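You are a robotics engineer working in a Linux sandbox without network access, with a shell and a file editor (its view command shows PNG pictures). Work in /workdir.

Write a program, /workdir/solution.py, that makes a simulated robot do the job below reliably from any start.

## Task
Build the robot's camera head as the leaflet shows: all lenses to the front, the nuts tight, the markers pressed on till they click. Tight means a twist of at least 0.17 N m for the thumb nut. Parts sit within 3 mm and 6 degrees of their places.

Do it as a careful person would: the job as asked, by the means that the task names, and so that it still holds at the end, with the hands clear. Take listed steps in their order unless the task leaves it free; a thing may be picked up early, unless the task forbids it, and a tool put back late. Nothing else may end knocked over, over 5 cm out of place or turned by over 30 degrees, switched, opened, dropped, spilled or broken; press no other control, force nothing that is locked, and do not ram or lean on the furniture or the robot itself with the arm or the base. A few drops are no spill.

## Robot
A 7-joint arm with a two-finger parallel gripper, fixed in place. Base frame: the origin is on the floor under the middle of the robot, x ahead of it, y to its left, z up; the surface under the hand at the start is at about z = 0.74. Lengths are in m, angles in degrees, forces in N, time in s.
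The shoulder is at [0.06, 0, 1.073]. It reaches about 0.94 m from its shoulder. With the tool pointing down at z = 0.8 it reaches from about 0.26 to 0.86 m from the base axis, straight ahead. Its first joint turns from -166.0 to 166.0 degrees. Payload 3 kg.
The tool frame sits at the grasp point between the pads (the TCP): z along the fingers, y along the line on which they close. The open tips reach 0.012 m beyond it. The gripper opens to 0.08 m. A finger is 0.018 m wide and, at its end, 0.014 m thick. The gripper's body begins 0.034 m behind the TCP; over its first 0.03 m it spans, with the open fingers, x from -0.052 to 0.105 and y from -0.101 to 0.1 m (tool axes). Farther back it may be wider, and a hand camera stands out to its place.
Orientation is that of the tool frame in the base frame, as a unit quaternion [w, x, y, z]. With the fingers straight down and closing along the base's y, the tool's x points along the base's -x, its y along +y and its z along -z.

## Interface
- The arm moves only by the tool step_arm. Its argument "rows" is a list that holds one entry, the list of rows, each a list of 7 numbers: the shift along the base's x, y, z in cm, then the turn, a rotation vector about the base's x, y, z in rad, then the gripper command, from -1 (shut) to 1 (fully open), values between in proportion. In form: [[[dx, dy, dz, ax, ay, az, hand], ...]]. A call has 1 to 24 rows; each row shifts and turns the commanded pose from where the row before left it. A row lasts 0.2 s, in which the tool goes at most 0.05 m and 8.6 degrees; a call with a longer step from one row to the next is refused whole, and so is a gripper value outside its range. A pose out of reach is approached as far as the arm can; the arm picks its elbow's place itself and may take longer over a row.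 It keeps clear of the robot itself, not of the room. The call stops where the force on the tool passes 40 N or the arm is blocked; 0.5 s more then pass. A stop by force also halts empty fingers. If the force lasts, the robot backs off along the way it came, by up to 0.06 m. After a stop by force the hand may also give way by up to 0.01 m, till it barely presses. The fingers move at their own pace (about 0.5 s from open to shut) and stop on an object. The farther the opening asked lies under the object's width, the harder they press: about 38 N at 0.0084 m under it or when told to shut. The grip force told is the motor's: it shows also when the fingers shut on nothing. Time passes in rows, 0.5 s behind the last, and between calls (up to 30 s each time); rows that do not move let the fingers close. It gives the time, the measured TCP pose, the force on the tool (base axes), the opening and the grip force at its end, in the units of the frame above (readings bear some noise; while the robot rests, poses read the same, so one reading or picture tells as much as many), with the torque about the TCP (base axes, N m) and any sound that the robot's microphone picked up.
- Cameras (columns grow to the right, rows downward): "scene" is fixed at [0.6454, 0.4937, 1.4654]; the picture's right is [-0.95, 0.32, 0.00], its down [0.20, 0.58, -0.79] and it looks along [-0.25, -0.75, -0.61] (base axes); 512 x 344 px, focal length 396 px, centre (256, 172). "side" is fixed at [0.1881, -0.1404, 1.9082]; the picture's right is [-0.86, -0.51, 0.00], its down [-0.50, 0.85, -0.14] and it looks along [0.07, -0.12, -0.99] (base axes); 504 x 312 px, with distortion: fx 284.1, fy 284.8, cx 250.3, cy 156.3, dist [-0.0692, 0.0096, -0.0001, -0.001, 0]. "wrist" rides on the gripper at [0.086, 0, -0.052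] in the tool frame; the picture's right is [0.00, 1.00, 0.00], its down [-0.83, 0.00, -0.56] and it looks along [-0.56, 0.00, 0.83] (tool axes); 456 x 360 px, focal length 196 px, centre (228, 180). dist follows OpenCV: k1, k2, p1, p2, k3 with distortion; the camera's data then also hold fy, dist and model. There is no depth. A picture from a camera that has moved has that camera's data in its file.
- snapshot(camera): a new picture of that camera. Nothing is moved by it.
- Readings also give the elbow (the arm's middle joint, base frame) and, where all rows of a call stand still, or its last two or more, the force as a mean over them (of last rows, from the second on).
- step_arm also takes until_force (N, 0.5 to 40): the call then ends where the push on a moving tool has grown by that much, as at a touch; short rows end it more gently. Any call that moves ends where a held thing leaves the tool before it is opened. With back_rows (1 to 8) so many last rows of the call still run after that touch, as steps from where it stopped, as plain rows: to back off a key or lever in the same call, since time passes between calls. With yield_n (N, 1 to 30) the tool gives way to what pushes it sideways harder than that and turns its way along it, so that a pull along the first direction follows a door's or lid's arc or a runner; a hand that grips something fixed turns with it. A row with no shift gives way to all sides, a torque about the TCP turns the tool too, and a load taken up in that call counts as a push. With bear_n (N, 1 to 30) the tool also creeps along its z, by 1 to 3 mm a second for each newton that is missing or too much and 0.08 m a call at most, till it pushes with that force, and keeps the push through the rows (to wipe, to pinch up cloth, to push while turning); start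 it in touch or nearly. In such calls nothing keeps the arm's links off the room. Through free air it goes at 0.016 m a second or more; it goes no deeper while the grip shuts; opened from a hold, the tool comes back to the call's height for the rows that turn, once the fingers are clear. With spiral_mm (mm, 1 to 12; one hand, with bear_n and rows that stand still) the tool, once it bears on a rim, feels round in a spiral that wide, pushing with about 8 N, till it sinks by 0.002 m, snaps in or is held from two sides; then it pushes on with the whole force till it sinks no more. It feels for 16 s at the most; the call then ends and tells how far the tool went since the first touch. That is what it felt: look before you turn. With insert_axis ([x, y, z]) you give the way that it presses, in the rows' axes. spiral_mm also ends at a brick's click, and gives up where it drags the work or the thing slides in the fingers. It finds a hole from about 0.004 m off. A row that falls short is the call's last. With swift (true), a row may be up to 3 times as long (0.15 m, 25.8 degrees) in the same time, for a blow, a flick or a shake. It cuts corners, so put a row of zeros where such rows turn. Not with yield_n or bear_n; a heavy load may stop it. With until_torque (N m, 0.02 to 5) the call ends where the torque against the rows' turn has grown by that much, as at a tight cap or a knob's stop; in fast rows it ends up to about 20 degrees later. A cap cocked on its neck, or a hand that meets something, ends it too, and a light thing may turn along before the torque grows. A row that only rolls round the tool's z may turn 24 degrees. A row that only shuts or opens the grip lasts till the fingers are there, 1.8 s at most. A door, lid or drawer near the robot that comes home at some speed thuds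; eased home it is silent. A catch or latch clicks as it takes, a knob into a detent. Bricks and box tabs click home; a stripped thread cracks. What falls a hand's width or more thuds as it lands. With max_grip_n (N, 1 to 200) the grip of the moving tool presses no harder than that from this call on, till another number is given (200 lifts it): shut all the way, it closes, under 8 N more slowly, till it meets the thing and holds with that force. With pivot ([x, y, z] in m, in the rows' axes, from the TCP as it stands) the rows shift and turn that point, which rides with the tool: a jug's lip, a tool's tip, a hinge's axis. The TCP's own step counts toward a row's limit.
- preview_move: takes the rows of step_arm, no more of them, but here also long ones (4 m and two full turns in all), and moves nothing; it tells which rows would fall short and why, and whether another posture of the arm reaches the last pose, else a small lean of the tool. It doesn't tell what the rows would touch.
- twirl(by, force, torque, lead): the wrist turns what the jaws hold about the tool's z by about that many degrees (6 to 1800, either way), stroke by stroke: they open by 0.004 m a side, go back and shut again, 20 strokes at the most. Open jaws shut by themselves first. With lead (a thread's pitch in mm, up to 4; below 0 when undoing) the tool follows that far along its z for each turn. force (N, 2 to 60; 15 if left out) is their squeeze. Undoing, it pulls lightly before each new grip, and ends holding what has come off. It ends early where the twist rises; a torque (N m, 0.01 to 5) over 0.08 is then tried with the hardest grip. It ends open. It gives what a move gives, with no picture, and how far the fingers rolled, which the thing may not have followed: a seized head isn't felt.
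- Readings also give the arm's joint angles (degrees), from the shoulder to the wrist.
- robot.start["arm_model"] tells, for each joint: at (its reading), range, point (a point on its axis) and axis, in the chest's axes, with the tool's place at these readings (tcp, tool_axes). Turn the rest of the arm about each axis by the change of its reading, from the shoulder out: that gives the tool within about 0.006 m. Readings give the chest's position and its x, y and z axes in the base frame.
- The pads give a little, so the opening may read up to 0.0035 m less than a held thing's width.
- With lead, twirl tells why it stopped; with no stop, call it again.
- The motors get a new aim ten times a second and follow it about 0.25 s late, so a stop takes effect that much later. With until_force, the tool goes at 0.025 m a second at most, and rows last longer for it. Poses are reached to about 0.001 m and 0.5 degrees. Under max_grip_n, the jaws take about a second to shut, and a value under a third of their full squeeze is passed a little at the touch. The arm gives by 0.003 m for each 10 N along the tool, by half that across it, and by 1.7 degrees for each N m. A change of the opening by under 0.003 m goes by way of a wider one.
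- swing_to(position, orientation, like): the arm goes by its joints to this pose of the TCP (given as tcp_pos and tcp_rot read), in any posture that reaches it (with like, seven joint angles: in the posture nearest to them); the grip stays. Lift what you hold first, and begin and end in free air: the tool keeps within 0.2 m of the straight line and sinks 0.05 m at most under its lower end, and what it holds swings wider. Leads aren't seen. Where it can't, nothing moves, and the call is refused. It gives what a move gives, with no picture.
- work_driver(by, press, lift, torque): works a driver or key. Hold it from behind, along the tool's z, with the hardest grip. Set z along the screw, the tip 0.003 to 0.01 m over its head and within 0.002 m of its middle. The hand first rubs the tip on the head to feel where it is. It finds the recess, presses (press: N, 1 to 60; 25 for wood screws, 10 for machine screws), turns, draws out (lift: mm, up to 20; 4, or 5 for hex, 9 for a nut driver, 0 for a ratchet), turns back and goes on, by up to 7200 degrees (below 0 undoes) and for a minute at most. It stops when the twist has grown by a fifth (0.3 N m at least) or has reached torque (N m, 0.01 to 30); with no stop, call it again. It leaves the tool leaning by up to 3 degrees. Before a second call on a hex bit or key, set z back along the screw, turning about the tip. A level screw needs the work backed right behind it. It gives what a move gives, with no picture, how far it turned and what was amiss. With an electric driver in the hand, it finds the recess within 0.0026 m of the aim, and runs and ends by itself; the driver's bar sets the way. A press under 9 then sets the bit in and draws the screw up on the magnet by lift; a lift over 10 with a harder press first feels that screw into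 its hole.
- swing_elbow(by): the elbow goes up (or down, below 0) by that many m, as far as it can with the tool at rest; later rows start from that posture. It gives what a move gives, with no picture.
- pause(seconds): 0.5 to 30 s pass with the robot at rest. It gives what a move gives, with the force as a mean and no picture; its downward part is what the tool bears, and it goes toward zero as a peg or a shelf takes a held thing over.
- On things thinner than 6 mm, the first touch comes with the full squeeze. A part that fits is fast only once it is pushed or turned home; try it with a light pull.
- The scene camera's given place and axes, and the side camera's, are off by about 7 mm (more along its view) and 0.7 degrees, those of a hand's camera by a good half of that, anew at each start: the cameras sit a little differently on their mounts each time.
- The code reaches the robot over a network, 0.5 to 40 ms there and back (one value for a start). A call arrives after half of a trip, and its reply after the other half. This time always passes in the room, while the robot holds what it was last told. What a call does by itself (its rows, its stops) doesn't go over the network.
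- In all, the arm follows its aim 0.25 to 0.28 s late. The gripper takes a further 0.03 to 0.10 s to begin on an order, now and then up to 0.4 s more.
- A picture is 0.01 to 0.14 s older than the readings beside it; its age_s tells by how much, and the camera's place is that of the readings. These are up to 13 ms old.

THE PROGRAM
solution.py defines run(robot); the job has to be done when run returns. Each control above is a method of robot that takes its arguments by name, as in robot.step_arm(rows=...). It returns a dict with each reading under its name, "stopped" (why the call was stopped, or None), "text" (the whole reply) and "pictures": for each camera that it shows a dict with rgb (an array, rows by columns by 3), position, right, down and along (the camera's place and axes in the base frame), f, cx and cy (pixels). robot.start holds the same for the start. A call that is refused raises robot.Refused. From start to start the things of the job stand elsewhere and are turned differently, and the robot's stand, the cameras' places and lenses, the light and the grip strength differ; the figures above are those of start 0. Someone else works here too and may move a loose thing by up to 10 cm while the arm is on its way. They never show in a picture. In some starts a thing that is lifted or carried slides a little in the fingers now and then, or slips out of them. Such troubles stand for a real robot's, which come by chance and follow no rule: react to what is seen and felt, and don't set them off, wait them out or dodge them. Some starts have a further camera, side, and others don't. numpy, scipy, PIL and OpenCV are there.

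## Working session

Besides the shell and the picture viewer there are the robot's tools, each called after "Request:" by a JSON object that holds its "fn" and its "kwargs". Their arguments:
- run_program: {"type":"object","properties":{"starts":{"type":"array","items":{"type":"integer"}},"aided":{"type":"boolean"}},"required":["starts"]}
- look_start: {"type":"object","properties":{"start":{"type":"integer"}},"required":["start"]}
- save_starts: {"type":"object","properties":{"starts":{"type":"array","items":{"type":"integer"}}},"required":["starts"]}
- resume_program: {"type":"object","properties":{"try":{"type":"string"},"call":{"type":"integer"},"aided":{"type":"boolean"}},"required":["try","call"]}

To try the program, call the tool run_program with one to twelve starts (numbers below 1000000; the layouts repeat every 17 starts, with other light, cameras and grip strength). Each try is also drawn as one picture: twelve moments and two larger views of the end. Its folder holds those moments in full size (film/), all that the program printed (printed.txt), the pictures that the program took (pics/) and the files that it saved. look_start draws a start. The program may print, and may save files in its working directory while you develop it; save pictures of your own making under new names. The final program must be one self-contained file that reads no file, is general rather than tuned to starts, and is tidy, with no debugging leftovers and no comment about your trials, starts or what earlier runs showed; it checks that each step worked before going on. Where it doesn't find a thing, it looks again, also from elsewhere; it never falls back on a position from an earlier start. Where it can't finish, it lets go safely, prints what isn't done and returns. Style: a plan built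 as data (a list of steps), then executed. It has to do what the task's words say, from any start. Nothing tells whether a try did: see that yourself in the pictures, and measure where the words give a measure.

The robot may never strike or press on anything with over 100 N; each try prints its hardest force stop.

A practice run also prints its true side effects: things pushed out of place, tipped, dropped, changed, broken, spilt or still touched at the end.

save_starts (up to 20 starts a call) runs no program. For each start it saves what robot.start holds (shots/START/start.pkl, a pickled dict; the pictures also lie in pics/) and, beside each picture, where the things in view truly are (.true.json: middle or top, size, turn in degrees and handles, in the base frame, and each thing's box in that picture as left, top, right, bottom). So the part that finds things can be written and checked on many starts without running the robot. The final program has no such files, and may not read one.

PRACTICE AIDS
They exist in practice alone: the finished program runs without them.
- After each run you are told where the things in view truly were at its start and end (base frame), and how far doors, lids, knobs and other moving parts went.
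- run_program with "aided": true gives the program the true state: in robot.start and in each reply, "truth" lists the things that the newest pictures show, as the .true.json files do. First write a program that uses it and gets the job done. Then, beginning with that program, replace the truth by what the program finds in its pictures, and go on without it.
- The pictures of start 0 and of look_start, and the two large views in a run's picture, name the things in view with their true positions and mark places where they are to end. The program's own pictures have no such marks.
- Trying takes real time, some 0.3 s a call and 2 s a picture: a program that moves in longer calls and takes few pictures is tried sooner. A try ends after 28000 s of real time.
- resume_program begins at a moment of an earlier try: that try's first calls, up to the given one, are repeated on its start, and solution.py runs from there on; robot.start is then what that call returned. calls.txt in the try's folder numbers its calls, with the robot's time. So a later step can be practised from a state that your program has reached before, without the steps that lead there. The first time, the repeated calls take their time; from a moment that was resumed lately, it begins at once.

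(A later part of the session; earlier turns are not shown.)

```bash
cd /workdir && cat src/f_bench.py src/g_eyes.py
```

```text
# ---------------------------------------------------------------- room for the hand

class Thing:
    """One thing on the table. It rides with its host, be that another thing or the arm."""

    def __init__(self, kind, pose):
        self.kind, self.steps = kind, []
        self.lost = self.tumbled = self.examined = False
        self.put(pose)

    def put(self, pose, host=None):
        local = pose if host is None else inverse(host.pose) @ pose
        self.host, self.local = host, frame(local[:3, 3], Rotation.from_matrix(local[:3, :3]).as_matrix())

    @property
    def pose(self):
        return self.local if self.host is None else self.host.pose @ self.local

    @property
    def middle(self):
        return apply(self.pose, self.kind.model.middle)

    @property
    def seated(self):
        return isinstance(self.host, Thing)

    def come_loose(self, pose, lost=False):
        """It may lie in any way now, about at this pose, and whatever was done with it is undone."""
        self.put(pose)
        self.steps, self.lost, self.tumbled, self.examined = [], lost, True, False


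def hand_boxes(opening):
    """The hand as boxes in tool axes: a range in mm along x, y and z for each."""
    half = opening / 2
    slices = [(9, 0, 15.5, (3, 12)), (9, 0, 17, (-6, 3)), (10, 0, 20, (-13, -6)), (10, 1, 23, (-20, -13)),
              (10.5, 2, 26, (-34, -20))]
    fingers = [((-x, x), (s * (half + inner), s * (half + outer))[::s], z)
               for x, inner, outer, z in slices for s in (-1, 1)]
    return np.array(fingers + [((-21, 21), (-102, 102), (-60, -34)), ((-32, 32), (-102, 102), (-110, -60)),
                               ((-52, -21), (-35, 35), (-85, -46)), ((21, 107), (-20, 20), (-85, -46)),
                               ((-95, 95), (-95, 95), (-270, -110))])


def hang(tool, boxes):
    """How far the boxes reach down below the grasp point."""
    return -MM * (boxes * tool[2, :3, None]).min(2).sum(1).min()


class Room:
    """The table and the things on it, as the hand has to keep clear of them."""

    def __init__(self, things, table):
        self.table = table
        self.points = np.vstack([apply(thing.pose, thing.kind.skin) for thing in things]).astype(np.float32)

    def gap(self, tool, boxes, enough=12.0):
        """The least distance in mm, up to enough, between the boxes that ride with the tool and all else."""
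        lowest = tool[2, 3] - hang(tool, boxes)
        local = apply(inverse(tool).astype(np.float32), self.points[self.points[:, 2] > lowest - enough * MM]) / MM
        gap = min(enough, (lowest - self.table) / MM)
        local = local[(np.abs(local[:, :2]) < np.abs(boxes[:, :2]).max() + enough).all(1)]
        for low, high in boxes.transpose(0, 2, 1):
            near = local[(local[:, 2] > low[2] - gap) & (local[:, 2] < high[2] + gap)]
            if len(near):
                gap = min(gap, np.sqrt((np.clip(near, low, high) - near) ** 2 @ np.ones(3)).min())
        return gap


# ---------------------------------------------------------------- the ways in which a part can lie

def on_floor(kind, pose, floor=0.0):
    return shifted(pose, (floor - apply(pose, kind.model.corners)[:, 2].min()) * UP)


def tipped(kind, pose, axis, degrees):
    """The part tipped about a level axis, still on the floor."""
    return on_floor(kind, twist(np.r_[0, 0, 0, np.radians(degrees) * axis]) @ pose)


def middle_height(kind, pose):
    return apply(pose, kind.model.middle)[2]


def tip_between(kind, a, b):
    """By how many degrees the part is tipped from one pose to the other."""
    ups = (a @ kind.turns)[:, 2, :3]
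    return np.degrees(np.arccos(min(1.0, (ups @ b[2, :3]).max())))


@functools.cache
def rests(kind):
    """The poses in which a thing lies still on a floor, its body over the origin, the upright one first."""
    found, axes = [np.eye(4)], np.eye(3)[:1 if kind.round else 2]
    tips = [("x", 90), ("x", 180), ("x", -90), ("y", 90), ("y", -90)] if kind.grips else []
    for tip in tips:
        pose = on_floor(kind, turn(*tip))
        for step in [2] * 45 + [0.5] * 4:
            pose = min([pose] + [tipped(kind, pose, axis, s * step) for axis in axes for s in (-1, 1)],
                       key=lambda other: middle_height(kind, other))
        if all(tip_between(kind, pose, other) > 20 for other in found):
            found.append(shifted(pose, -apply(pose, kind.body) * [1, 1, 0]))
    return found


def rest_of(kind, pose):
    return int(np.argmin([tip_between(kind, rest, pose) for rest in rests(kind)]))


# ---------------------------------------------------------------- planning grasps and ways

Grasp = namedtuple("Grasp", "tool width cost")
Stance = namedtuple("Stance", "cost pose tool opening")
Route = namedtuple("Route", "cost grasp pick place final")
NO_STANCE, NO_ROUTE = Stance(np.inf, None, None, None), Route(np.inf, None, None, None, False)
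HOVER, RELEASE = 35.0, 5.0
STEEPEST, DETOUR = 70.0, 8.0


def cheapest(options):
    return min(options, key=lambda option: option.cost)


@functools.cache
def grasps(kind):
    """Every way to hold a part: the tool's pose in the part's own axes."""
    found, part = [], Room([Thing(kind, np.eye(4))], -1.0)
    angles = [*range(-24, 25, 6), *range(30, 331, 10)]
    for grip in kind.grips:
        axis, first = {"x": (np.eye(3)[0], -UP), "y": (np.eye(3)[1], -UP), "z": (UP, np.eye(3)[0])}[grip.axis]
        sides = (1,) if grip.axis != "z" and len(kind.turns) > 1 else (1, -1)
        for (rank, (x, z)), side, angle in itertools.product(enumerate(grip.spots), sides, angles):
            axes = frame(np.array(grip.middle) * MM, np.c_[np.cross(side * axis, first), side * axis, first])
            tool = axes @ turn("y", angle) @ at(-x, 0, -z)
            if part.gap(tool, hand_boxes(grip.width + 6), 3.0) > 2:
                found.append(Grasp(tool, grip.width, grip.cost + 1.5 * min(rank, 2) + abs(x)))
    return found


def lean_of(tool):
    return np.degrees(np.arccos(np.clip(-tool[..., 2, 2], -1, 1)))


def footings(kind, grasp):
    """The rests in which the grasp can leave the part on a floor, tipped no more than it takes: (tip, pose) for each."""
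    found, boxes = {}, hand_boxes(grasp.width + 14)
    for (number, rest), tip in itertools.product(enumerate(rests(kind)), (0, 6, -6, 12, -12, 18, -18, 24, -24)):
        tools = rest @ kind.turns @ grasp.tool
        best = (lean_of(tools) + 500 * np.abs(tools[:, 2, 1])).argmin()
        pose, axis = rest @ kind.turns[best], tools[best, :3, 1]
        if number not in found and abs(axis[2]) < 0.1 and lean_of(tools[best]) < STEEPEST + abs(tip):
            tool = tipped(kind, pose, axis, tip) @ grasp.tool
            heights = [middle_height(kind, tipped(kind, pose, axis, share * tip)) for share in (0, 0.5, 1, 1.5, 1.6)]
            if tool[2, 3] - hang(tool, boxes) > 1.2 * MM and (np.diff(heights) >= 0).all():
                found[number] = abs(tip), tipped(kind, pose, axis, tip)
    return found


@functools.cache
def turning_chart(kind):
    """The footings of all grasps, and for each rest how often the part must be turned over to stand upright."""
    chart = [footings(kind, grasp) for grasp in grasps(kind)]
    turns = [0] + [np.inf] * (len(rests(kind)) - 1)
    for found in chart * 3:
        for number, (tip, _) in found.items():
            if tip == 0:
                turns[number] = min(turns[number], 1 + min(turns[other] for other in found))
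    return chart, turns


def roll_cost(tool):
    """Grows as the last joint nears the ends of its range."""
    return (wrap(azimuth(tool[:3, 3]) - heading(tool) - 135) / 120) ** 4


def way_out(pose):
    """The line along which the hand comes to and leaves a part that has this pose."""
    return pose[:3, 2] if pose[2, 2] > 0.9 else UP


def crowding(tool, line, opening, room):
    """How tight it is for the hand along a line to this pose: infinite where there is no room."""
    boxes, gap = hand_boxes(opening), 12.0
    for back in (0, 10, 22, HOVER):
        gap = room.gap(shifted(tool, back * MM * line), boxes, gap)
        if gap < 1:
            return np.inf
    return 30 / gap - 2.5


def best_stance(kind, pose, grasp, room, margins, side_leans=(0,)):
    """The best of the like ways to have the part at this pose in that grasp."""
    options = [(same, same @ grasp.tool @ turn("x", side), side) for side in side_leans for same in pose @ kind.turns]
    options = [Stance(lean_of(tool) / 4 + abs(side) + roll_cost(tool), same, tool, None)
               for same, tool, side in options if lean_of(tool) < STEEPEST]
    best = NO_STANCE
    for least, same, tool, _ in sorted(options, key=lambda option: option.cost):
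        if least + 2.5 >= best.cost:
            break
        strain, line = posture(tool)[1], way_out(same)
        if strain < np.inf and posture(shifted(tool, (HOVER + 15) * MM * line))[1] < np.inf:
            for rank, margin in enumerate(margins):
                if least + strain + rank + 1 < best.cost:
                    cost = least + strain + rank + crowding(tool, line, grasp.width + margin, room)
                    best = cheapest([best, Stance(cost, same, tool, grasp.width + margin)])
    return best


def plan_route(kind, pose, options, room, side_leans=(0,)):
    """The best way to take a part from its pose, given options of (grasp, goal, cost)."""
    ranked, picks, best = [], {}, NO_ROUTE
    for grasp, goal, extra in options:
        leans = [lean_of(end @ kind.turns @ grasp.tool).min() for end in (pose, goal)]
        if max(leans) < STEEPEST:
            ranked.append((extra + grasp.cost + sum(leans) / 4, extra + grasp.cost, grasp, goal))
    for least, cost, grasp, goal in sorted(ranked, key=lambda option: option[0]):
        if least + 4 >= best.cost:
            break
        if id(grasp) not in picks:
            picks[id(grasp)] = best_stance(kind, pose, grasp, room, (14, 7), side_leans)
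        pick = picks[id(grasp)]
        if cost + pick.cost < best.cost:
            place = best_stance(kind, goal, grasp, room, (RELEASE,))
            best = cheapest([best, Route(cost + pick.cost + place.cost, grasp, pick, place, False)])
    return best


def set_down_options(kind, grasp, found, spots, most_turns):
    """Options to leave a part at the spots on one of these footings, the hand in line with the arm."""
    turns = turning_chart(kind)[1]
    for (number, (tip, pose)), spot, yaw in itertools.product(found.items(), spots, (0, 180)):
        if turns[number] <= most_turns:
            goal = shifted(turn("z", azimuth(spot) + yaw - heading(pose @ grasp.tool)) @ pose, spot)
            yield grasp, goal, tip / 3 + DETOUR * min(turns[number], 5)


def plan_onward(kind, pose, seat, room, spots):
    """The best route that brings a part nearer its seat: right into it, or over onto a better side."""
    number = rest_of(kind, pose)
    if number == 0:
        return plan_route(kind, pose, [(grasp, seat, 0) for grasp in grasps(kind)], room)._replace(final=True)
    chart, turns = turning_chart(kind)
    options = [option for grasp, found in zip(grasps(kind), chart) if turns[number] < np.inf
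               for option in set_down_options(kind, grasp, found, spots, turns[number] - 1)]
    return plan_route(kind, pose, options, room)


def plan_next(kind, pose, seat, room, spots):
    """The next route for a part. Where it lies awkwardly, it is first put on a free spot, turned as suits best."""
    number = rest_of(kind, pose)
    best = plan_onward(kind, pose, seat, room, spots)
    if best.cost < 2 * DETOUR or not spots:
        return best
    yaws = [0] if kind.round and abs(pose[2, 2]) > 0.7 else range(0, 360, 30)
    goals = [shifted(turn("z", azimuth(spot) + yaw) @ rests(kind)[number], spot) for spot in spots[:2] for yaw in yaws]
    costs = [DETOUR + plan_onward(kind, goal, seat, room, spots).cost for goal in goals]
    options = [(grasp, goal, cost) for goal, cost in zip(goals, costs) if cost < best.cost for grasp in grasps(kind)]
    return cheapest([best, plan_route(kind, pose, options, room, (0,) if kind.round else (0, 6, -6, 12, -12))])


def raised(pose, z):
    """The pose lifted to a height, drawn towards the middle of the arm's reach if need be, with its joints."""
    for share in np.arange(0, 1.01, 0.1):
        place = pose[:3, 3]
        higher = frame(polar(radius(place) + share * (0.55 - radius(place)), azimuth(place), max(z, place[2])), pose[:3, :3])
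        joints = posture(higher)[0]
        if joints is not None:
            return higher, joints
    return None, None


def plan_way(start, goal, boxes, room, lowest):
    """The lowest clear way between two poses: where to rise to, then the poses and joint angles to swing through."""
    ends = [min(room.gap(pose, boxes, 10.0) - 2, 8.0) for pose in (start, goal)]
    for z in lowest + np.array([0, 25, 50, 75, 100, 130, 160, 200, 250, 300]) * MM:
        (top, first), (over, last) = raised(start, z), raised(goal, z)
        if top is None or over is None:
            continue
        count = 2 + int(np.abs(last - first) @ [0.5, 0.5, 0.3, 0.3, 0.15, 0.15, 0.1])
        checks = [(links(joints)[-1], 14.0) for joints in np.linspace(first, last, count)]
        checks += [(pose, ends[0]) for pose in straight(start, top)] + [(pose, ends[1]) for pose in straight(goal, over)]
        if all(room.gap(pose, boxes, need + 1) >= need for pose, need in checks):
            between = np.linspace(first, last, 2 + int(abs(last[0] - first[0]) / 60))[1:-1]
            return top, [(links(joints)[-1], joints) for joints in between] + [(over, last)]
    return None


def plan_vantage(point, bearing, tilt, distance, boxes, room):
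    """A pose from which the hand's camera sees the point about along this bearing and tilt, or None."""
    options = []
    for aside, lean, off_axis, far in itertools.product(range(-180, 180, 20), range(-30, 31, 15), (8, 22, 36), (1, 1.4, 2, 3)):
        sight = turn("y", -off_axis)[:3, 2]
        tool = tool_pose(point, bearing + aside, lean) @ at(*-(EYE + far * distance * sight))
        cost = abs(aside) / 15 + abs(lean + off_axis - tilt) / 5 + abs(lean) / 15 + abs(off_axis - 22) / 14
        options.append((cost + 6 * (far - 1) + roll_cost(tool), tool))
    for _, tool in sorted(options, key=lambda option: option[0]):
        if posture(tool)[1] < 6 and room.gap(tool, boxes, 22.0) >= 22:
            return tool
    return None


# ---------------------------------------------------------------- keeping track of the things

Sighting = namedtuple("Sighting", "quality kind pose evidence")
FIXTURES = (BASE, PLATE_ON_STAND, TRAY, LEAFLET)
SURE = 0.3


@functools.cache
def rests(kind):
    """The poses in which a thing can lie on a level, the upright one first, each with its model."""
    tips = [("x", 0), ("x", 90), ("x", 180)] + ([] if kind.round else [("x", -90), ("y", 90), ("y", -90)])
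    poses = [shifted(tip, -apply(tip, kind.model.corners)[:, 2].min() * UP) for tip in itertools.starmap(turn, tips)]
    return [(pose, Model(moved(kind.model.solids, pose), 1.0) if k else kind.model) for k, pose in enumerate(poses)]


def table_places(view, height):
    """The spots of the table's top that the view shows."""
    tone = cv2.GaussianBlur(tones(view.raw), (0, 0), 1.5)
    places = view.on_level(np.stack(np.meshgrid(*map(np.arange, view.size)), -1), height)[..., :2]
    near = np.linalg.norm(places - SHOULDER[:2], axis=-1) < 1.1
    greenness = -tone[..., 1] - tone[..., 2]
    colour = np.median(tone[near & (greenness > np.percentile(greenness[near], 70))], axis=0)
    mask = near & (np.linalg.norm((tone - colour) * [0.2, 1, 1], axis=-1) < 0.09)
    mask = cv2.morphologyEx(mask.astype(np.uint8), cv2.MORPH_OPEN, np.ones((5, 5)))
    _, labels, stats, _ = cv2.connectedComponentsWithStats(mask)
    areas = stats[1:, cv2.CC_STAT_AREA]
    return places[np.isin(labels, 1 + np.flatnonzero(areas > 0.04 * areas.max()))].astype(np.float32)


class Bench:
    """What the robot knows of the table and the things on it, from the hand's camera."""

    def __init__(self, arm):
        self.arm, self.things, self.table = arm, [], 0.74
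        self.gain, self.correction = np.ones(3), np.eye(4)
        self.outline = cv2.convexHull(table_places(View(arm.robot.start["pictures"]["scene"]), self.table))

    def all(self, kind):
        return [thing for thing in self.things if thing.kind is kind]

    def room(self, *without):
        return Room([thing for thing in self.things if thing not in without and thing.host is not self.arm], self.table)

    def inside_table(self, point):
        return cv2.pointPolygonTest(self.outline, (float(point[0]), float(point[1])), True)

    def look(self):
        picture = self.arm.robot.snapshot(camera="wrist")["pictures"]["wrist"]
        hand = (hand_in_view(round(self.arm.width)), self.arm.pose)
        return View(picture, [hand]).balanced(self.gain, self.correction)

    def learn_colours(self, views):
        """Takes the table's known colour as the measure of the camera's cast."""
        pixels = np.vstack([view.raw[:220:4, ::4].reshape(-1, 3) for view in views])
        greenness = -tones(pixels)[:, 1:].sum(1)
        self.gain = np.array(COLOURS["table"]) / np.median(pixels[greenness > np.percentile(greenness, 60)], axis=0)

    def neighbours(self, kind, pose, without=()):
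        middle = apply(pose, kind.model.middle)
        return [(thing.kind.model, thing.pose) for thing in self.things if thing not in without and (
            thing.host is self.arm or np.linalg.norm(thing.middle - middle) < kind.model.radius + thing.kind.model.radius + 0.05)]

    def match(self, kind, pose, views, free=FLAT, spans=(6, 3, 1.5, 1), without=(), axes=np.eye(3), most=400):
        """Fits a thing to the views from a guess. Tells how good the match is and how much speaks for it."""
        others = self.neighbours(kind, pose, without)
        if kind.round:
            free = free * np.r_[1, 1, 1, np.abs(pose[:3, 2] @ axes) < 0.95]
        result = fit(kind.model, pose, views, free, spans, others, axes, most=most)
        quality = result.support * likeness(kind.model, result.pose, views, others)
        return Sighting(quality, kind, kind.turned_like(result.pose, pose), result.length * (result.support - 0.45))

    def grounded(self, kind, pose, without=()):
        """The pose, raised or lowered till the thing stands on the table or on what lies there."""
        over = apply(pose, kind.model.middle) * [1, 1, 0] + 2 * UP
        rays = unit(np.array([(x, y, -250) for x in (-1, 1) for y in (-1, 1)]))
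        floor = self.table
        for thing in self.things:
            if thing.kind in (TRAY, STAND, BASE, TOP_PLATE) and thing not in without and thing.kind is not kind:
                runs, _ = thing.kind.model.cast(apply(inverse(thing.pose), over), rays @ thing.pose[:3, :3])
                floor = max(floor, 2 - np.sort(runs)[2])
        return shifted(pose, (floor - apply(pose, kind.model.corners)[:, 2].min()) * UP)

    def taken(self, sighting, without=()):
        """Whether a thing that is already known fills the place of this sighting."""
        points = apply(sighting.pose, sighting.kind.skin[::max(1, len(sighting.kind.skin) // 200)])
        for thing in self.things:
            if thing not in without and thing.kind is not STAND:
                local, corners = apply(inverse(thing.pose), points), thing.kind.model.corners
                top = TRAY_TOP * MM if thing.kind is TRAY else corners[:, 2].max()
                within = (local > corners.min(0) - [MM, MM, 0.03]) & (local < [*corners.max(0)[:2] + MM, top + MM])
                if within.all(1).mean() > (0.9 if thing.kind is TRAY else 0.3):
                    return True
        return False

    def sightings(self, kind, count, evidence, views, ways=1, allowed=True, without=()):
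        """The places at which the views may show such a thing, in the first so many of its ways to lie."""
        found = []
        for number, (rest, model) in enumerate(rests(kind)[:ways]):
            span = 360 if abs(rest[2, 2]) < 0.5 else kind.period
            turns = list(range(0, span, 3 if kind is LEAFLET else 6 if model.radius > 0.05 else 15))
            free = slack(20, 20, 3, 6, 6, 20) if number else FLAT
            for _, spot in search(model, evidence, turns, count + (2 if kind in FIXTURES else 5), allowed):
                poses = [spot @ alike @ rest for alike in kind.lookalikes]
                poses = poses if kind in FIXTURES else [self.grounded(kind, pose, without) for pose in poses]
                near = nearest_views(views, kind.model, poses[0], 4)
                if near:
                    found.append(max((self.match(kind, pose, near, free, (5, 3, 1.5), without, most=120) for pose in poses),
                                     key=lambda sighting: sighting.evidence))
        return sorted(found, key=lambda sighting: -sighting.quality)

    def take_stock(self, wanted, views, least=SURE):
        """Adds the wanted kinds of things that are still missing, the big ones first."""
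        def missing(kind):
            return wanted.count(kind) - len(self.all(kind))

        def admit(found):
            for sighting in sorted(found, key=lambda sighting: -sighting.quality):
                if sighting.quality > least and missing(sighting.kind) and not self.taken(sighting):
                    self.things.append(Thing(sighting.kind, sighting.pose))

        if missing(LEAFLET):
            admit(self.sightings(LEAFLET, 1, Evidence(views, SHOULDER, 1.1, self.table, 6 * MM, [0]), views))
        low, high = np.maximum(self.outline[:, 0].min(0), -1), np.minimum(self.outline[:, 0].max(0), 1)
        evidence = Evidence(views, (low + high) / 2, (high - low).max() / 2 + 0.1, self.table, 4 * MM, LEVELS)
        allowed = np.linalg.norm(evidence.places - SHOULDER[:2], axis=1) < 1.0
        for leaflet in self.all(LEAFLET):
            local = (evidence.places - leaflet.pose[:2, 3]) @ leaflet.pose[:2, :2]
            allowed &= (np.abs(local[:, 0]) > 0.21) | (local[:, 1] < 0)
        for big in (True, False):
            kinds = [kind for kind in dict.fromkeys(wanted) if missing(kind) and (kind.model.radius > 0.09) == big]
            floors = [(evidence, allowed)] + [(Evidence(views, tray.middle, 0.14, self.table + TRAY_TOP * MM, 4 * MM, LEVELS), True)
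                                              for tray in self.all(TRAY) if not big]
            admit([sighting for kind in kinds if kind is not LEAFLET for floor, where in floors
                   for sighting in self.sightings(kind, wanted.count(kind), floor, views, allowed=where)])
        return [kind for kind in dict.fromkeys(wanted) if missing(kind)]
```

```bash
cd /workdir && cat src/h_job.py; cat dev/trace.py dev/build.py dev/rl.py dev/p.sh dev/t20.py
```

```text
# ---------------------------------------------------------------- the work

class Mishap(Exception):
    """Something did not go as planned."""


class Worker:
    """Finds, takes and fits the parts."""

    def __init__(self, robot):
        self.arm = Arm(robot)
        self.bench = Bench(self.arm)
        self.held = self.hold = None

    # ---- getting about

    def boxes(self):
        """The hand and what it holds."""
        boxes = hand_boxes(max(self.arm.width, self.arm.opening))
        if self.held:
            corners = apply(self.held.local, self.held.kind.model.corners) / MM
            boxes = np.vstack([boxes, [np.c_[corners.min(0), corners.max(0)]]])
        return boxes

    def glide(self, goal):
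        """Goes straight to a pose near the work, feeling for anything in the way."""
        if not self.arm.move(goal, until_force=8):
            raise Mishap("the hand met something on its way")

    def travel(self, goal):
        """Goes to a pose: straight if that is short and clear, else up, over everything and down."""
        arm, room, boxes = self.arm, self.bench.room(), self.boxes()
        need = min(room.gap(arm.pose, boxes), room.gap(goal, boxes)) - 2
        near = np.linalg.norm((goal - arm.pose)[:2, 3]) < 40 * MM and apart(goal, arm.pose)[1] < 12
        if not (near and all(room.gap(pose, boxes) >= need for pose in straight(arm.pose, goal, 10 * MM))):
            tallest = max(apply(thing.pose, thing.kind.model.corners)[:, 2].max()
                          for thing in self.bench.things if thing.kind is not LEAFLET and thing is not self.held)
            way = plan_way(arm.pose, goal, boxes, room, tallest + 16 * MM + max(hang(arm.pose, boxes), hang(goal, boxes)))
            if way is None:
                raise Mishap("there is no clear way")
            top, swings = way
            if apart(arm.pose, top)[0] > 2 and not arm.move(top, 15 * MM):
                raise Mishap("the hand was stopped as it rose")
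            if not all(arm.swing(pose, joints) for pose, joints in swings):
                raise Mishap("the arm could not swing there")
        if max(apart(arm.pose, goal)) > 2:
            self.glide(goal)

    def view_of(self, point, bearing=None, tilt=15, distance=150):
        """Goes where the camera sees the point well and takes a picture."""
        bearing = azimuth(point) if bearing is None else bearing
        vantage = plan_vantage(point, bearing, tilt, distance, self.boxes(), self.bench.room())
        if vantage is None:
            raise Mishap("there is no place to look from")
        self.travel(vantage)
        return self.bench.look()

    # ---- getting to know the table

    def sweep(self, rings, z):
        """Pictures of the table from high arcs round the robot, above all that stands on it."""
        inside = [a for a in range(-160, 161, 2) if self.bench.inside_table(polar(0.62, a, 0)) > 0.12] or [-90, 90]
        bearings = np.linspace(inside[0], inside[-1], 2 + (inside[-1] - inside[0]) // 22)
        views = []
        for ring in rings:
            here = azimuth(self.arm.pose[:3, 3])
            for bearing in bearings[::1 if abs(here - bearings[0]) < abs(here - bearings[-1]) else -1]:
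                pose = tool_pose(polar(ring, bearing, z), bearing, -15)
                joints = posture(pose)[0]
                if joints is not None and self.arm.swing(pose, joints):
                    views.append(self.bench.look())
        spots = [table_places(view, self.bench.table) for view in views]
        self.bench.outline = cv2.convexHull(np.vstack([self.bench.outline[:, 0], *spots]))
        return views

    def calibrate(self, base, far_views):
        """Looks at the base from all round to learn how the camera sits on the hand. Returns the views if it worked."""
        bench, bearing = self.bench, azimuth(base.middle)
        views = [self.view_of(base.middle, bearing + aside, tilt, 200)
                 for aside, tilt in ((-60, 48), (0, -8), (60, 22), (120, 48), (180, 22), (240, -8))]

        def solve(pose, correction, used, spans):
            return fit(BASE.model, pose, [view.balanced(bench.gain, correction) for view in used],
                       slack(20, 20, 10, yaw=10), spans, mount=slack(4, 4, 4, 0.6, 0.6, 0.6))

        best = max((solve(base.pose @ alike, np.eye(4), views, (10, 7, 5, 3, 2, 1.5, 1)) for alike in BASE.lookalikes),
                   key=lambda result: result.support)
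        if best.support < 0.65:
            return []
        far_views = [view for view in far_views
                     if fit(BASE.model, best.pose, [view.balanced(bench.gain, best.correction)], slack(), (2,)).support > 0.4]
        best = solve(best.pose, best.correction, views + far_views, (3, 2, 1.5, 1, 1))
        bench.correction, bench.table = best.correction, best.pose[2, 3]
        base.put(best.pose)
        return views

    def survey(self, wanted):
        """Finds all that the plan needs, looking again from elsewhere for what is missing."""
        bench, views, calibrated = self.bench, [], False
        for rings, z in (((0.36, 0.62), 1.05), ((0.5, 0.3), 1.1), ((0.7, 0.42), 1.07)):
            views += self.sweep(rings, z)
            bench.learn_colours(views)
            if not calibrated:
                bench.things = []
                bench.take_stock([LEAFLET, BASE], [view.balanced(bench.gain, np.eye(4)) for view in views], 0.15)
                close = self.calibrate(bench.all(BASE)[0], views) if bench.all(BASE) and bench.all(LEAFLET) else []
                if not close:
                    continue
                views, calibrated, bench.things = views + close, True, bench.all(BASE)
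            missing = bench.take_stock(wanted, [view.balanced(bench.gain, bench.correction) for view in views])
            if not missing:
                return self.sort_out()
        raise Mishap("not found: " + ", ".join(kind.name for kind in (missing if calibrated else [BASE])))

    def sort_out(self):
        """Tells the top plate from its stand."""
        bench = self.bench
        both = bench.all(PLATE_ON_STAND)[0]
        bench.things.remove(both)
        bench.things += [Thing(STAND, both.pose), Thing(TOP_PLATE, both.pose @ at(z=RAILS))]

    # ---- following the things

    def follow(self, thing, view):
        """Finds the thing anew in the view, or near where it was. Tells whether it was still about in its place."""
        bench, kind, before = self.bench, thing.kind, thing.pose
        riders = [other for other in bench.things if other.host is thing]
        sighting = bench.match(kind, before, [view], spans=(8, 4, 2, 1.5, 1), without=[thing])
        if sighting.quality < GOOD:
            evidence = Evidence([view], thing.middle, 0.14 + kind.model.radius, bench.table, 4 * MM, LEVELS)
            found = bench.sightings(kind, 1, evidence, [view], without=[thing, *riders])
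            found = [other for other in found if not bench.taken(other, [thing, *riders])]
            sighting = max([sighting, *found], key=lambda other: other.quality)
        if sighting.quality < SURE:
            raise Mishap(f"the {kind.name} is not to be seen")
        root = thing.host if thing.seated else thing
        now = kind.turned_like(sighting.pose, before)
        root.put(now @ inverse(before) @ root.pose, root.host)
        return np.all(np.less(apart(now, before), (4, 6)))

    def find_front(self, thing):
        """Looks at a part from its sides till it is clear which of them is the front."""
        views = []
        for aside in (0, 180, 90, -90):
            bearing = heading(thing.pose) + 90
            bearing += aside + 180 * (abs(wrap(bearing - azimuth(thing.middle))) > 90)
            views.append(self.view_of(thing.middle, bearing, 40 if thing.kind is SENSOR else 15, 110 + 600 * thing.kind.model.radius))
            if not self.follow(thing, views[-1]):
                views = views[-1:]
            found = sorted((self.bench.match(thing.kind, thing.pose @ alike, views, without=[thing])
                            for alike in thing.kind.lookalikes), key=lambda sighting: -sighting.evidence)
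            thing.put(found[0].pose)
            if found[0].evidence > found[1].evidence + 15:
                return
        raise Mishap(f"the front of the {thing.kind.name} can't be made out")

    # ---- taking and setting down

    def pick(self, thing, goals):
        """Takes the thing in a grasp that suits one of the goals. Returns the tool's pose at that goal."""
        arm, bench = self.arm, self.bench
        for _ in range(3):
            if len(thing.kind.lookalikes) > 1:
                self.find_front(thing)
            route = plan_route(thing, goals, bench.room(thing))
            if route is None:
                raise Mishap(f"there is no way to grip the {thing.kind.name}")
            grasp, arm.opening = inverse(thing.pose) @ route.pick, route.opening
            if all(self.hover_over(thing, grasp, height) for height in (HOVER,)):
                break
        else:
            raise Mishap(f"the {thing.kind.name} does not stay where it is")
        tool = thing.pose @ grasp
        self.glide(shifted(tool, 25 * MM * way_out(thing.pose)))
        self.glide(tool)
        arm.grip(0)
        if abs(arm.width + 1 - route.grasp.width) > 4:
            arm.grip(route.opening)
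            raise Mishap(f"the fingers missed the {thing.kind.name}")
        view = bench.look()
        standing = bench.match(thing.kind, thing.pose, [view], spans=(6, 3, 1.5, 1), without=[thing]).pose
        self.held = thing
        thing.put(standing, arm)
        self.hold = inverse(self.in_hand(view).pose) @ standing
        arm.move(shifted(arm.pose, HOVER * MM * way_out(standing)), 10 * MM)
        return route.place @ inverse(route.grasp.tool)

    def hover_over(self, thing, grasp, height):
        self.travel(shifted(thing.pose @ grasp, height * MM * way_out(thing.pose)))
        if abs(self.arm.width - self.arm.opening) > 2:
            self.arm.grip(self.arm.opening)
        return self.follow(thing, self.bench.look())

    def in_hand(self, view):
        thing = self.held
        return self.bench.match(thing.kind, thing.pose, [view], slack(3, 0.5, 3, 0.5, 6, 1), (6, 3, 1.5, 1), [thing],
                                self.arm.pose[:3, :3])

    def check_hold(self, view):
        """Finds out how the held part sits in the fingers now."""
        if self.arm.width < 8:
            raise Mishap(f"the {self.held.kind.name} slipped out")
        now = self.in_hand(view).pose @ self.hold
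        if np.any(np.greater(apart(now, self.held.pose), (1.8, 4))):
            self.held.put(now, self.arm)

    def let_go(self, pose, host=None):
        """Opens the fingers and draws them back from the part, which is then taken to have this pose."""
        thing, self.held = self.held, None
        line = way_out(thing.pose)
        thing.put(pose, host)
        self.arm.grip(self.arm.width + 1 + RELEASE)
        self.arm.move(shifted(self.arm.aim, HOVER * MM * line), 6 * MM)

    def lower(self, goal, force, beyond=3.0):
        """Lowers the held part till it bears on something. Tells how many mm it stays above the goal."""
        tool = goal @ inverse(self.held.local)
        heights = np.arange(self.arm.pose[2, 3] - tool[2, 3] - 2.2 * MM, -beyond * MM, -2.2 * MM)
        self.arm.aim = self.arm.pose
        self.arm.follow([shifted(tool, z * UP) for z in [*heights, -beyond * MM]], until_force=force)
        return self.short_of(goal)

    def short_of(self, goal):
        return (self.held.pose - goal)[2, 3] / MM

    def line_up(self, step, host, goal):
        """Brings the held part just over its place. Returns the goal as it lies now."""
        arm, relative = self.arm, inverse(host.pose) @ goal
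        for _ in range(4):
            entry = shifted(host.pose @ relative, (step.entry + 4) * MM * UP)
            tool = entry @ inverse(self.held.local)
            self.travel(shifted(tool, 20 * MM * way_out(entry)) @ at(y=step.aside))
            view = self.bench.look()
            self.check_hold(view)
            if self.follow(host, view):
                break
        entry = shifted(host.pose @ relative, (step.entry + 4) * MM * UP)
        tool = entry @ inverse(self.held.local)
        if step.aside:
            arm.move(shifted(tool, 20 * MM * UP))
        self.glide(tool)
        return host.pose @ relative

    # ---- the ways to fit a part

    def set_in(self, goal):
        for _ in range(2):
            if self.lower(goal, 4) < 1.5:
                return True
            self.arm.bear(8, spiral_mm=4)
        return self.short_of(goal) < 1.5

    def screw_on(self, goal):
        arm = self.arm
        if self.lower(goal, 3) > THREAD + 2:
            arm.bear(6, spiral_mm=3)
        if self.short_of(goal) > THREAD + 2:
            return False
        axis = arm.pose
        for _ in range(5):
            if arm.call("twirl", by=1800, force=15, torque=0.25, lead=1.0)["stopped"]:
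                break
            arm.opening = arm.width
            upright = turn("z", heading(arm.pose) - heading(axis))[:3, :3] @ axis[:3, :3]
            arm.move(frame([*axis[:2, 3], arm.pose[2, 3]], upright))
        return True

    def press_on(self, goal):
        arm = self.arm
        arm.sounds = []
        if self.lower(goal, 3) > 4:
            arm.bear(5, spiral_mm=3)
        for force in (12, 20, 28):
            if "snap" not in arm.sounds and self.short_of(goal) < 4:
                arm.bear(force)
        return "snap" in arm.sounds

    def fit_part(self, step):
        bench = self.bench
        host = bench.all(step.host)[0]
        loose = [thing for thing in bench.all(step.kind) if not thing.seated]
        goals = [(host.pose @ step.seat @ step.tilt, 0)]
        routes = [plan_route(thing, goals, bench.room(thing)) for thing in loose]
        thing = loose[int(np.argmin([route.cost if route else np.inf for route in routes]))]
        goal = self.pick(thing, goals)
        for _ in range(3):
            goal = self.line_up(step, host, goal)
            if getattr(self, step.way)(goal):
                break
            self.arm.move(shifted(self.arm.pose, (step.entry + 5) * MM * UP), 5 * MM)
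        else:
            raise Mishap(f"the {thing.kind.name} would not go in")
        self.let_go(goal @ inverse(step.tilt), bench.all(BASE)[0])
        thing.seated = True
        self.follow(host, bench.look())


# ---------------------------------------------------------------- the plan

GOOD = 0.5
Step = namedtuple("Step", "name kind host seat entry way tilt aside", defaults=("set_in", np.eye(4), 0))
RIM, PIN, THREAD = 4.7, 10.0, 6.0
CORNERS = list(zip(("front left", "back left", "front right", "back right"), STUDS))
PLAN = [
    Step("left blue camera", BLUE_CAMERA, BASE, at(-62, -16, DECK), RIM),
    Step("orange camera", ORANGE_CAMERA, BASE, at(0, -16, DECK), RIM),
    Step("right blue camera", BLUE_CAMERA, BASE, at(62, -16, DECK), RIM),
    Step("circuit board", BOARD, BASE, at(0, 28, DECK), PIN),
    *[Step(f"{name} spacer", SPACER, BASE, at(x, y, DECK), STUD_TOP - DECK) for name, (x, y) in CORNERS],
    Step("top plate", TOP_PLATE, BASE, at(z=DECK + SPACER_HEIGHT), STUD_TOP - DECK - SPACER_HEIGHT, aside=70),
    *[Step(f"{name} thumb nut", NUT, TOP_PLATE, at(x, y, PLATE), STUD_TOP - DECK - SPACER_HEIGHT - PLATE, "screw_on")
      for name, (x, y) in CORNERS],
    Step("left short marker", SHORT_MARKER, TOP_PLATE, at(-18, 18, PLATE), PIN, "press_on"),
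    Step("right short marker", SHORT_MARKER, TOP_PLATE, at(54, 18, PLATE), PIN, "press_on"),
    Step("left long marker", LONG_MARKER, TOP_PLATE, at(-54, 18, PLATE), PIN, "press_on"),
    Step("right long marker", LONG_MARKER, TOP_PLATE, at(18, 18, PLATE), PIN, "press_on"),
    # The sensor goes in tipped forward on its front edge, so that the hand passes the long markers.
    Step("depth sensor", SENSOR, TOP_PLATE, at(0, -11, PLATE), RIM, tilt=at(y=-11.5) @ turn("x", 17) @ at(y=12)),
    Step("left lamp", LAMP, TOP_PLATE, at(-84, 0, PLATE), RIM),
    Step("right lamp", LAMP, TOP_PLATE, at(84, 0, PLATE), RIM),
]


def run(robot):
    worker = Worker(robot)
    parts = [step.kind for step in PLAN if step.kind is not TOP_PLATE]
    worker.survey([LEAFLET, BASE, TRAY, PLATE_ON_STAND, *parts])
    for step in PLAN:
        worker.fit_part(step)
        print("done:", step.name)


# ---- DEV TRACE
import pickle as _pk, time as _time, traceback as _tb, base64 as _b64, zlib as _zl
_KINDS={k:v for k,v in globals().items() if isinstance(v,Kind)}; _KN={id(v):k for k,v in _KINDS.items()}
_S={'looks':0,'calls':0,'w':None}
def _ps(p):
    r=Rotation.from_matrix(p[:3,:3]).as_euler('xyz',degrees=True); return '[%.1f %.1f %.1f|%.1f %.1f %.1f]'%(*(p[:3,3]*1e3),*r)
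import builtins as _B
_LOG=open('log.txt','w')
def _log(*a): _B.print('%4d %6.1f'%(_S['calls'],_S['w'].arm.reply['clock']),*a,flush=True,file=_LOG)
_TR=[]
def _truth(r):
    T=r.get('truth') or []
    if isinstance(T,dict): T=[t for v in T.values() for t in v]
    _S['truth']=T; used=set()
    for t in T:
        c=np.array(t.get('centre',[0,0,0])); C=[(np.linalg.norm(c-o['centre']),i) for i,o in enumerate(_TR) if o['name']==t['name']]
        if C and min(C)[0]<.003 and abs(_TR[min(C)[1]].get('tilt',0)-t.get('tilt',0))<5: continue
        if np.linalg.norm(c-_S['w'].arm.pose[:3,3])<.03 and _S['w'].held: continue
        K=[(np.linalg.norm(c-x.middle),x) for x in _S['w'].bench.things if x.kind.name.split()[-1]==t['name'].split()[-1]]
        if K and min(k[0] for k in K)>.006 and _S.get('surveyed'): _log('  TRUTH',t['name'],t['centre'],'yaw',t.get('yaw'),'tilt',t.get('tilt'),'off %.0f'%(min(k[0] for k in K)*1e3))
        _TR.append(t)

def _state(w):
    b=w.bench
    return dict(things=[(_KN[id(t.kind)],t.pose,'arm' if t.host is w.arm else b.things.index(t.host) if t.host in b.things else None,t.seated) for t in b.things],
        table=b.table,gain=b.gain,correction=b.correction,outline=b.outline,tool=w.arm.pose,width=w.arm.width,calls=_S['calls'],opening=w.arm.opening)
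def _restore(w,s):
    b=w.bench; b.table,b.gain,b.correction,b.outline=s['table'],s['gain'],s['correction'],s['outline']
    b.things=[Thing(_KINDS[k],p) for k,p,_,_ in s['things']]
    for t,(k,p,h,se) in zip(b.things,s['things']):
        t.seated=se
        if h is not None: t.put(p,w.arm if h=='arm' else b.things[h])
    w.arm.opening=s['opening']
def _wrap(cls,name,after=None,before=None):
    f=getattr(cls,name)
    def g(self,*a,**k):
        c=before(self,*a,**k) if before else None
        r=f(self,*a,**k)
        if after: after(self,r,c,*a,**k)
        return r
    setattr(cls,name,g)
def _after_call(arm,r,c,control,**k):
    _S['calls']+=1
    t=r['text']; extra=[l for l in t.split('\n') if not l.startswith(('clock','tcp_','ft_force','torque','gripper_','joint angles','elbow','chest','truth','joints allow','mean force'))]
    odd=r.get('stopped') or control!='step_arm' and control!='swing_to' or 'sound' in t.lower() or 'click' in t or 'thud' in t or 'bear_n' in k
    if odd: _log('  CALL',control,{a:b for a,b in k.items() if a!='rows'},'|',' '.join(extra).replace('the force on the tool changed by as much as was asked','TOUCH').replace("; the commanded pose now lies on the row's line, as far along as the tool got",'').replace('; the commanded pose is now the measured one','')[:400],'F',r['ft_force'],'T',r['torque'],'z %.1f w %.1f'%(arm.pose[2,3]*1e3,arm.width))
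_wrap(Arm,'call',_after_call)
def _after_look(b,v,c):
    _S['calls']+=1; _S['looks']+=1; v.number=_S['looks']
    _pk.dump(dict(_state(_S['w']),truth=_S.get('truth'),png=cv2.imencode('.png',v.raw.astype('u1'))[1],told=v.told,focal=v.focal,centre=v.centre),open('look_%03d.pkl'%_S['looks'],'wb'))
_wrap(Bench,'look',_after_look)
_wrap(Arm,'swing',lambda a,r,c,pose,j:None if r and abs(a.joints-j).max()<8 else _log('  SWING',r,_ps(pose),np.round(j),np.round(a.joints)))
_m=Bench.match
def _match(self,kind,pose,views,free=FLAT,spans=(6,3,1.5,1),without=(),axes=np.eye(3),most=400):
    r=_m(self,kind,pose,views,free,spans,without,axes,most)
    if most==400: _log('  match',kind.name,[v.number for v in views],'q %.2f e %.0f'%(r.quality,r.evidence),'d',_ps(inverse(pose)@r.pose),'' if axes is np.eye(3) else '')
    return r
Bench.match=_match
_p=plan_route
def plan_route(thing,goals,room):
    t=_time.time(); r=_p(thing,goals,room)
    if r is None or _time.time()-t>2: _log('  route',thing.kind.name,r and round(r.cost),'%.1fs'%(_time.time()-t))
    _S['route']=r; return r
_wrap(Worker,'pick',lambda w,r,c,thing,*a,**k:_log('  picked',thing.kind.name,'cost %.0f lean %.0f w %.1f'%(_S['route'].cost,lean_of(_S['route'].pick),w.arm.width),'local',_ps(thing.local),'hold',_ps(w.hold)))
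_wrap(Worker,'lower',lambda w,r,c,*a,**k:_log('  lower short %.2f'%r,'F',w.arm.reply['ft_force'],'off',_ps(inverse(a[0])@w.held.pose)))
_wrap(Worker,'survey',lambda w,r,c,*a:(_log('SURVEY table %.2f'%(w.bench.table*1e3),'corr',_ps(w.bench.correction)),_S.update(surveyed=1),[_B.print('       ',t.kind.name,_ps(t.pose),file=_LOG) for t in w.bench.things]))
def _before_step(w,step):
    k=[s.name for s in PLAN].index(step.name); _pk.dump(_state(w),open('step_%02d.pkl'%k,'wb')); _log('STEP',k,step.name); _S['step']=k
_wrap(Worker,'fit_part',None,_before_step)
_wrap(Worker,'__init__',lambda w,r,c,robot:_S.update(w=w))
_mi=Mishap.__init__
def _mishap(self,*a): _log('MISHAP',*a); Exception.__init__(self,*a)
Mishap.__init__=_mishap
_run=run
class _Spy:
    def __init__(s,r): s._r=r
    def __getattr__(s,n): return getattr(s._r,n)
    def snapshot(s,**k):
        r=s._r.snapshot(**k)
        try: _truth(r)
        except Exception as e: _log('truth?',repr(e),str(r.get('truth'))[:200])
        return r
def print(*a,**k):
    _log('PRINT',*a)
    if a[:1]!=('done:',): _B.print(*a,**k)
def run(robot):
    robot=_Spy(robot)
    try: _run(robot); _B.print('END at %.0f s'%_S['w'].arm.reply['clock'])
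    except Mishap as e:
        _B.print('MISHAP',e,'in step',_S.get('step')); _tb.print_exc(file=_LOG); _LOG.flush(); robot.snapshot(camera='scene'); _S['calls']+=1; _S['w'].bench.look()
    except KeyError as e: print('KeyError',e) if e.args==('stop',) else _tb.print_exc(file=__import__('sys').stdout)
    except Exception: _tb.print_exc(file=__import__('sys').stdout)
"""build.py final | dev [stop_step] | resume RUN STEP [stop_step] [extra.py]"""
import sys,glob,pickle,base64,zlib
src=''.join(open(f).read() for f in sorted(glob.glob('/workdir/src/*.py')))
a=sys.argv[1:]
extra=''.join(open(x).read() for x in a if x.endswith('.py')); a=[x for x in a if not x.endswith('.py')]
if a[0]!='final':
    src+=open('/workdir/dev/trace.py').read()
    if a[0]=='dev' and len(a)>1: src+='\n_sv=Worker.survey\n_all=list(PLAN)\n_fp=Worker.fit_part\ndef _f(w,step):\n    if [s.name for s in PLAN].index(step.name)>=%d: _before_step(w,step); raise KeyError("stop")\n    _fp(w,step)\nWorker.fit_part=_f\n'%int(a[1])
    if a[0]=='resume':
        s=pickle.load(open('/workdir/runs/%s/step_%02d.pkl'%(a[1],int(a[2])),'rb')); stop=int(a[3]) if len(a)>3 else 99
        src+='''
_ST=_pk.loads(_zl.decompress(_b64.b64decode(%r)))
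def _bi(b,arm): b.arm=arm
Bench.__init__=_bi
def _sv(w,*a): _restore(w,_ST); _S['calls']=_ST['calls']
Worker.survey=_sv
_fp=Worker.fit_part
def _f(w,step):
    k=[s.name for s in PLAN].index(step.name)
    if k>=%d: _before_step(w,step); raise KeyError("stop")
    if k>=%d: _fp(w,step)
import builtins as _bi_
def print(*a,**k):
    if a[:1]!=('done:',): _bi_.print(*a,**k)
Worker.fit_part=_f
'''%(base64.b64encode(zlib.compress(pickle.dumps(s))).decode(),stop,int(a[2]))
        print('resume at call',s['calls'])
    if a[0]=='at':
        s=pickle.load(open('/workdir/runs/%s/%s.pkl'%(a[1],a[2]),'rb')); s.pop('png',0)
        src+='''
_ST=_pk.loads(_zl.decompress(_b64.b64decode(%r)))
def _bi(b,arm): b.arm=arm
Bench.__init__=_bi
def _worker(robot):
    w=Worker(robot); _restore(w,_ST); _S['calls']=_ST['calls']
    w.held=next((t for t in w.bench.things if t.host is w.arm),None); return w
'''%base64.b64encode(zlib.compress(pickle.dumps(s))).decode()
        print('resume at call',s['calls'])
    src+=extra
open('/workdir/solution.py','w').write(src); compile(src,'solution.py','exec'); print(len(src.split('\n')),'lines')
"""offline access to traced runs"""
exec(open('dev/lib.py').read())
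import types,os
KINDS={k:v for k,v in globals().items() if isinstance(v,Kind)}
def state(run,n,what='look'): return pickle.load(open('runs/%s/%s_%0*d.pkl'%(run,what,3 if what=='look' else 2,n),'rb'))
def bench_of(s):
    b=Bench.__new__(Bench); b.arm=types.SimpleNamespace(pose=s['tool'],width=s['width']); b.table,b.gain,b.correction,b.outline=s['table'],s['gain'],s['correction'],s['outline']
    b.things=[Thing(KINDS[k],p) for k,p,_,_ in s['things']]
    for t,(k,p,h,se) in zip(b.things,s['things']):
        t.seated=se
        if h is not None: t.put(p,b.arm if h=='arm' else b.things[h])
    return b
def look(run,n,cal=None):
    s=state(run,n); cal=cal or s; T=s['told']
    d=dict(rgb=cv2.imdecode(s['png'],1),position=T[:3,3],right=T[:3,0],down=T[:3,1],along=T[:3,2],f=s['focal'][0],cx=s['centre'][0]+.5,cy=s['centre'][1]+.5)
    v=View(d,[(hand_in_view(round(s['width'])),s['tool'])]).balanced(cal['gain'],cal['correction']); v.number=n; v.tool=s['tool']; return v
def show(run,ns,kinds=None,s=2,cols=3,out='v/a.png',nxt=0):
    ims=[]
    for n in ns:
        v=look(run,n); b=bench_of(state(run,n+nxt)); im=cv2.resize(v.rgb.clip(0,255).astype('u1')[...,::-1],None,fx=s,fy=s,interpolation=cv2.INTER_CUBIC)
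        for t in b.things:
            if t.kind is LEAFLET or (kinds is not None and t.kind not in kinds): continue
            o=visible_outline(v,t.kind.model,t.pose,b.neighbours(t.kind,t.pose,[t]),most=600)
            for q in v.project(apply(t.pose,o.points)): cv2.circle(im,tuple(np.round((q+.5)*s*8-4).astype(int)),4,(0,255,255),-1,shift=3)
        cv2.putText(im,str(n),(5,22),0,.8,(0,0,255),2); ims.append(im)
    ims+=[ims[0]*0]*(-len(ims)%cols); cv2.imwrite(out,np.vstack([np.hstack(ims[i:i+cols]) for i in range(0,len(ims),cols)]))
#!/bin/bash
# p.sh [run-number] [egrep pattern] : compact printed.txt
d=$(ls -d /workdir/runs/${1:-}* | tail -1)
grep -v "^       " $d/log.txt | grep -v "until_force.*TOUCH F\|^done" | grep -E "${2:-.}" | sed "s/the tool went since the first touch/went/; s/-0\.0\b/0/g; s/\b0\.0\b/0/g; s/: it sank and bears again, or is held from two sides/ SANK/; s/'insert_axis': \[0, 0, -1\], //; s/  */ /g" | cut -c1-${3:-260}
exec(open('dev/lib.py').read())
for n,k in list(globals().items()):
    if isinstance(k,Kind) and k.grips:
        t=time.time(); c,tn=turning_chart(k)
        print(k.name,len(grasps(k)),'%.1fs'%(time.time()-t))
        for i,r in enumerate(rests(k)):
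            best={}
            for g,f in zip(grasps(k),c):
                if i in f and f[i][0]==0:
                    for o in f:
                        if tn[o]<tn[i]: best[o]=min(best.get(o,(99,99)),(int(f[o][0]),g.cost))
            print('    up',np.round(r[2,:3],2)+0,'turns',tn[i],best)
```

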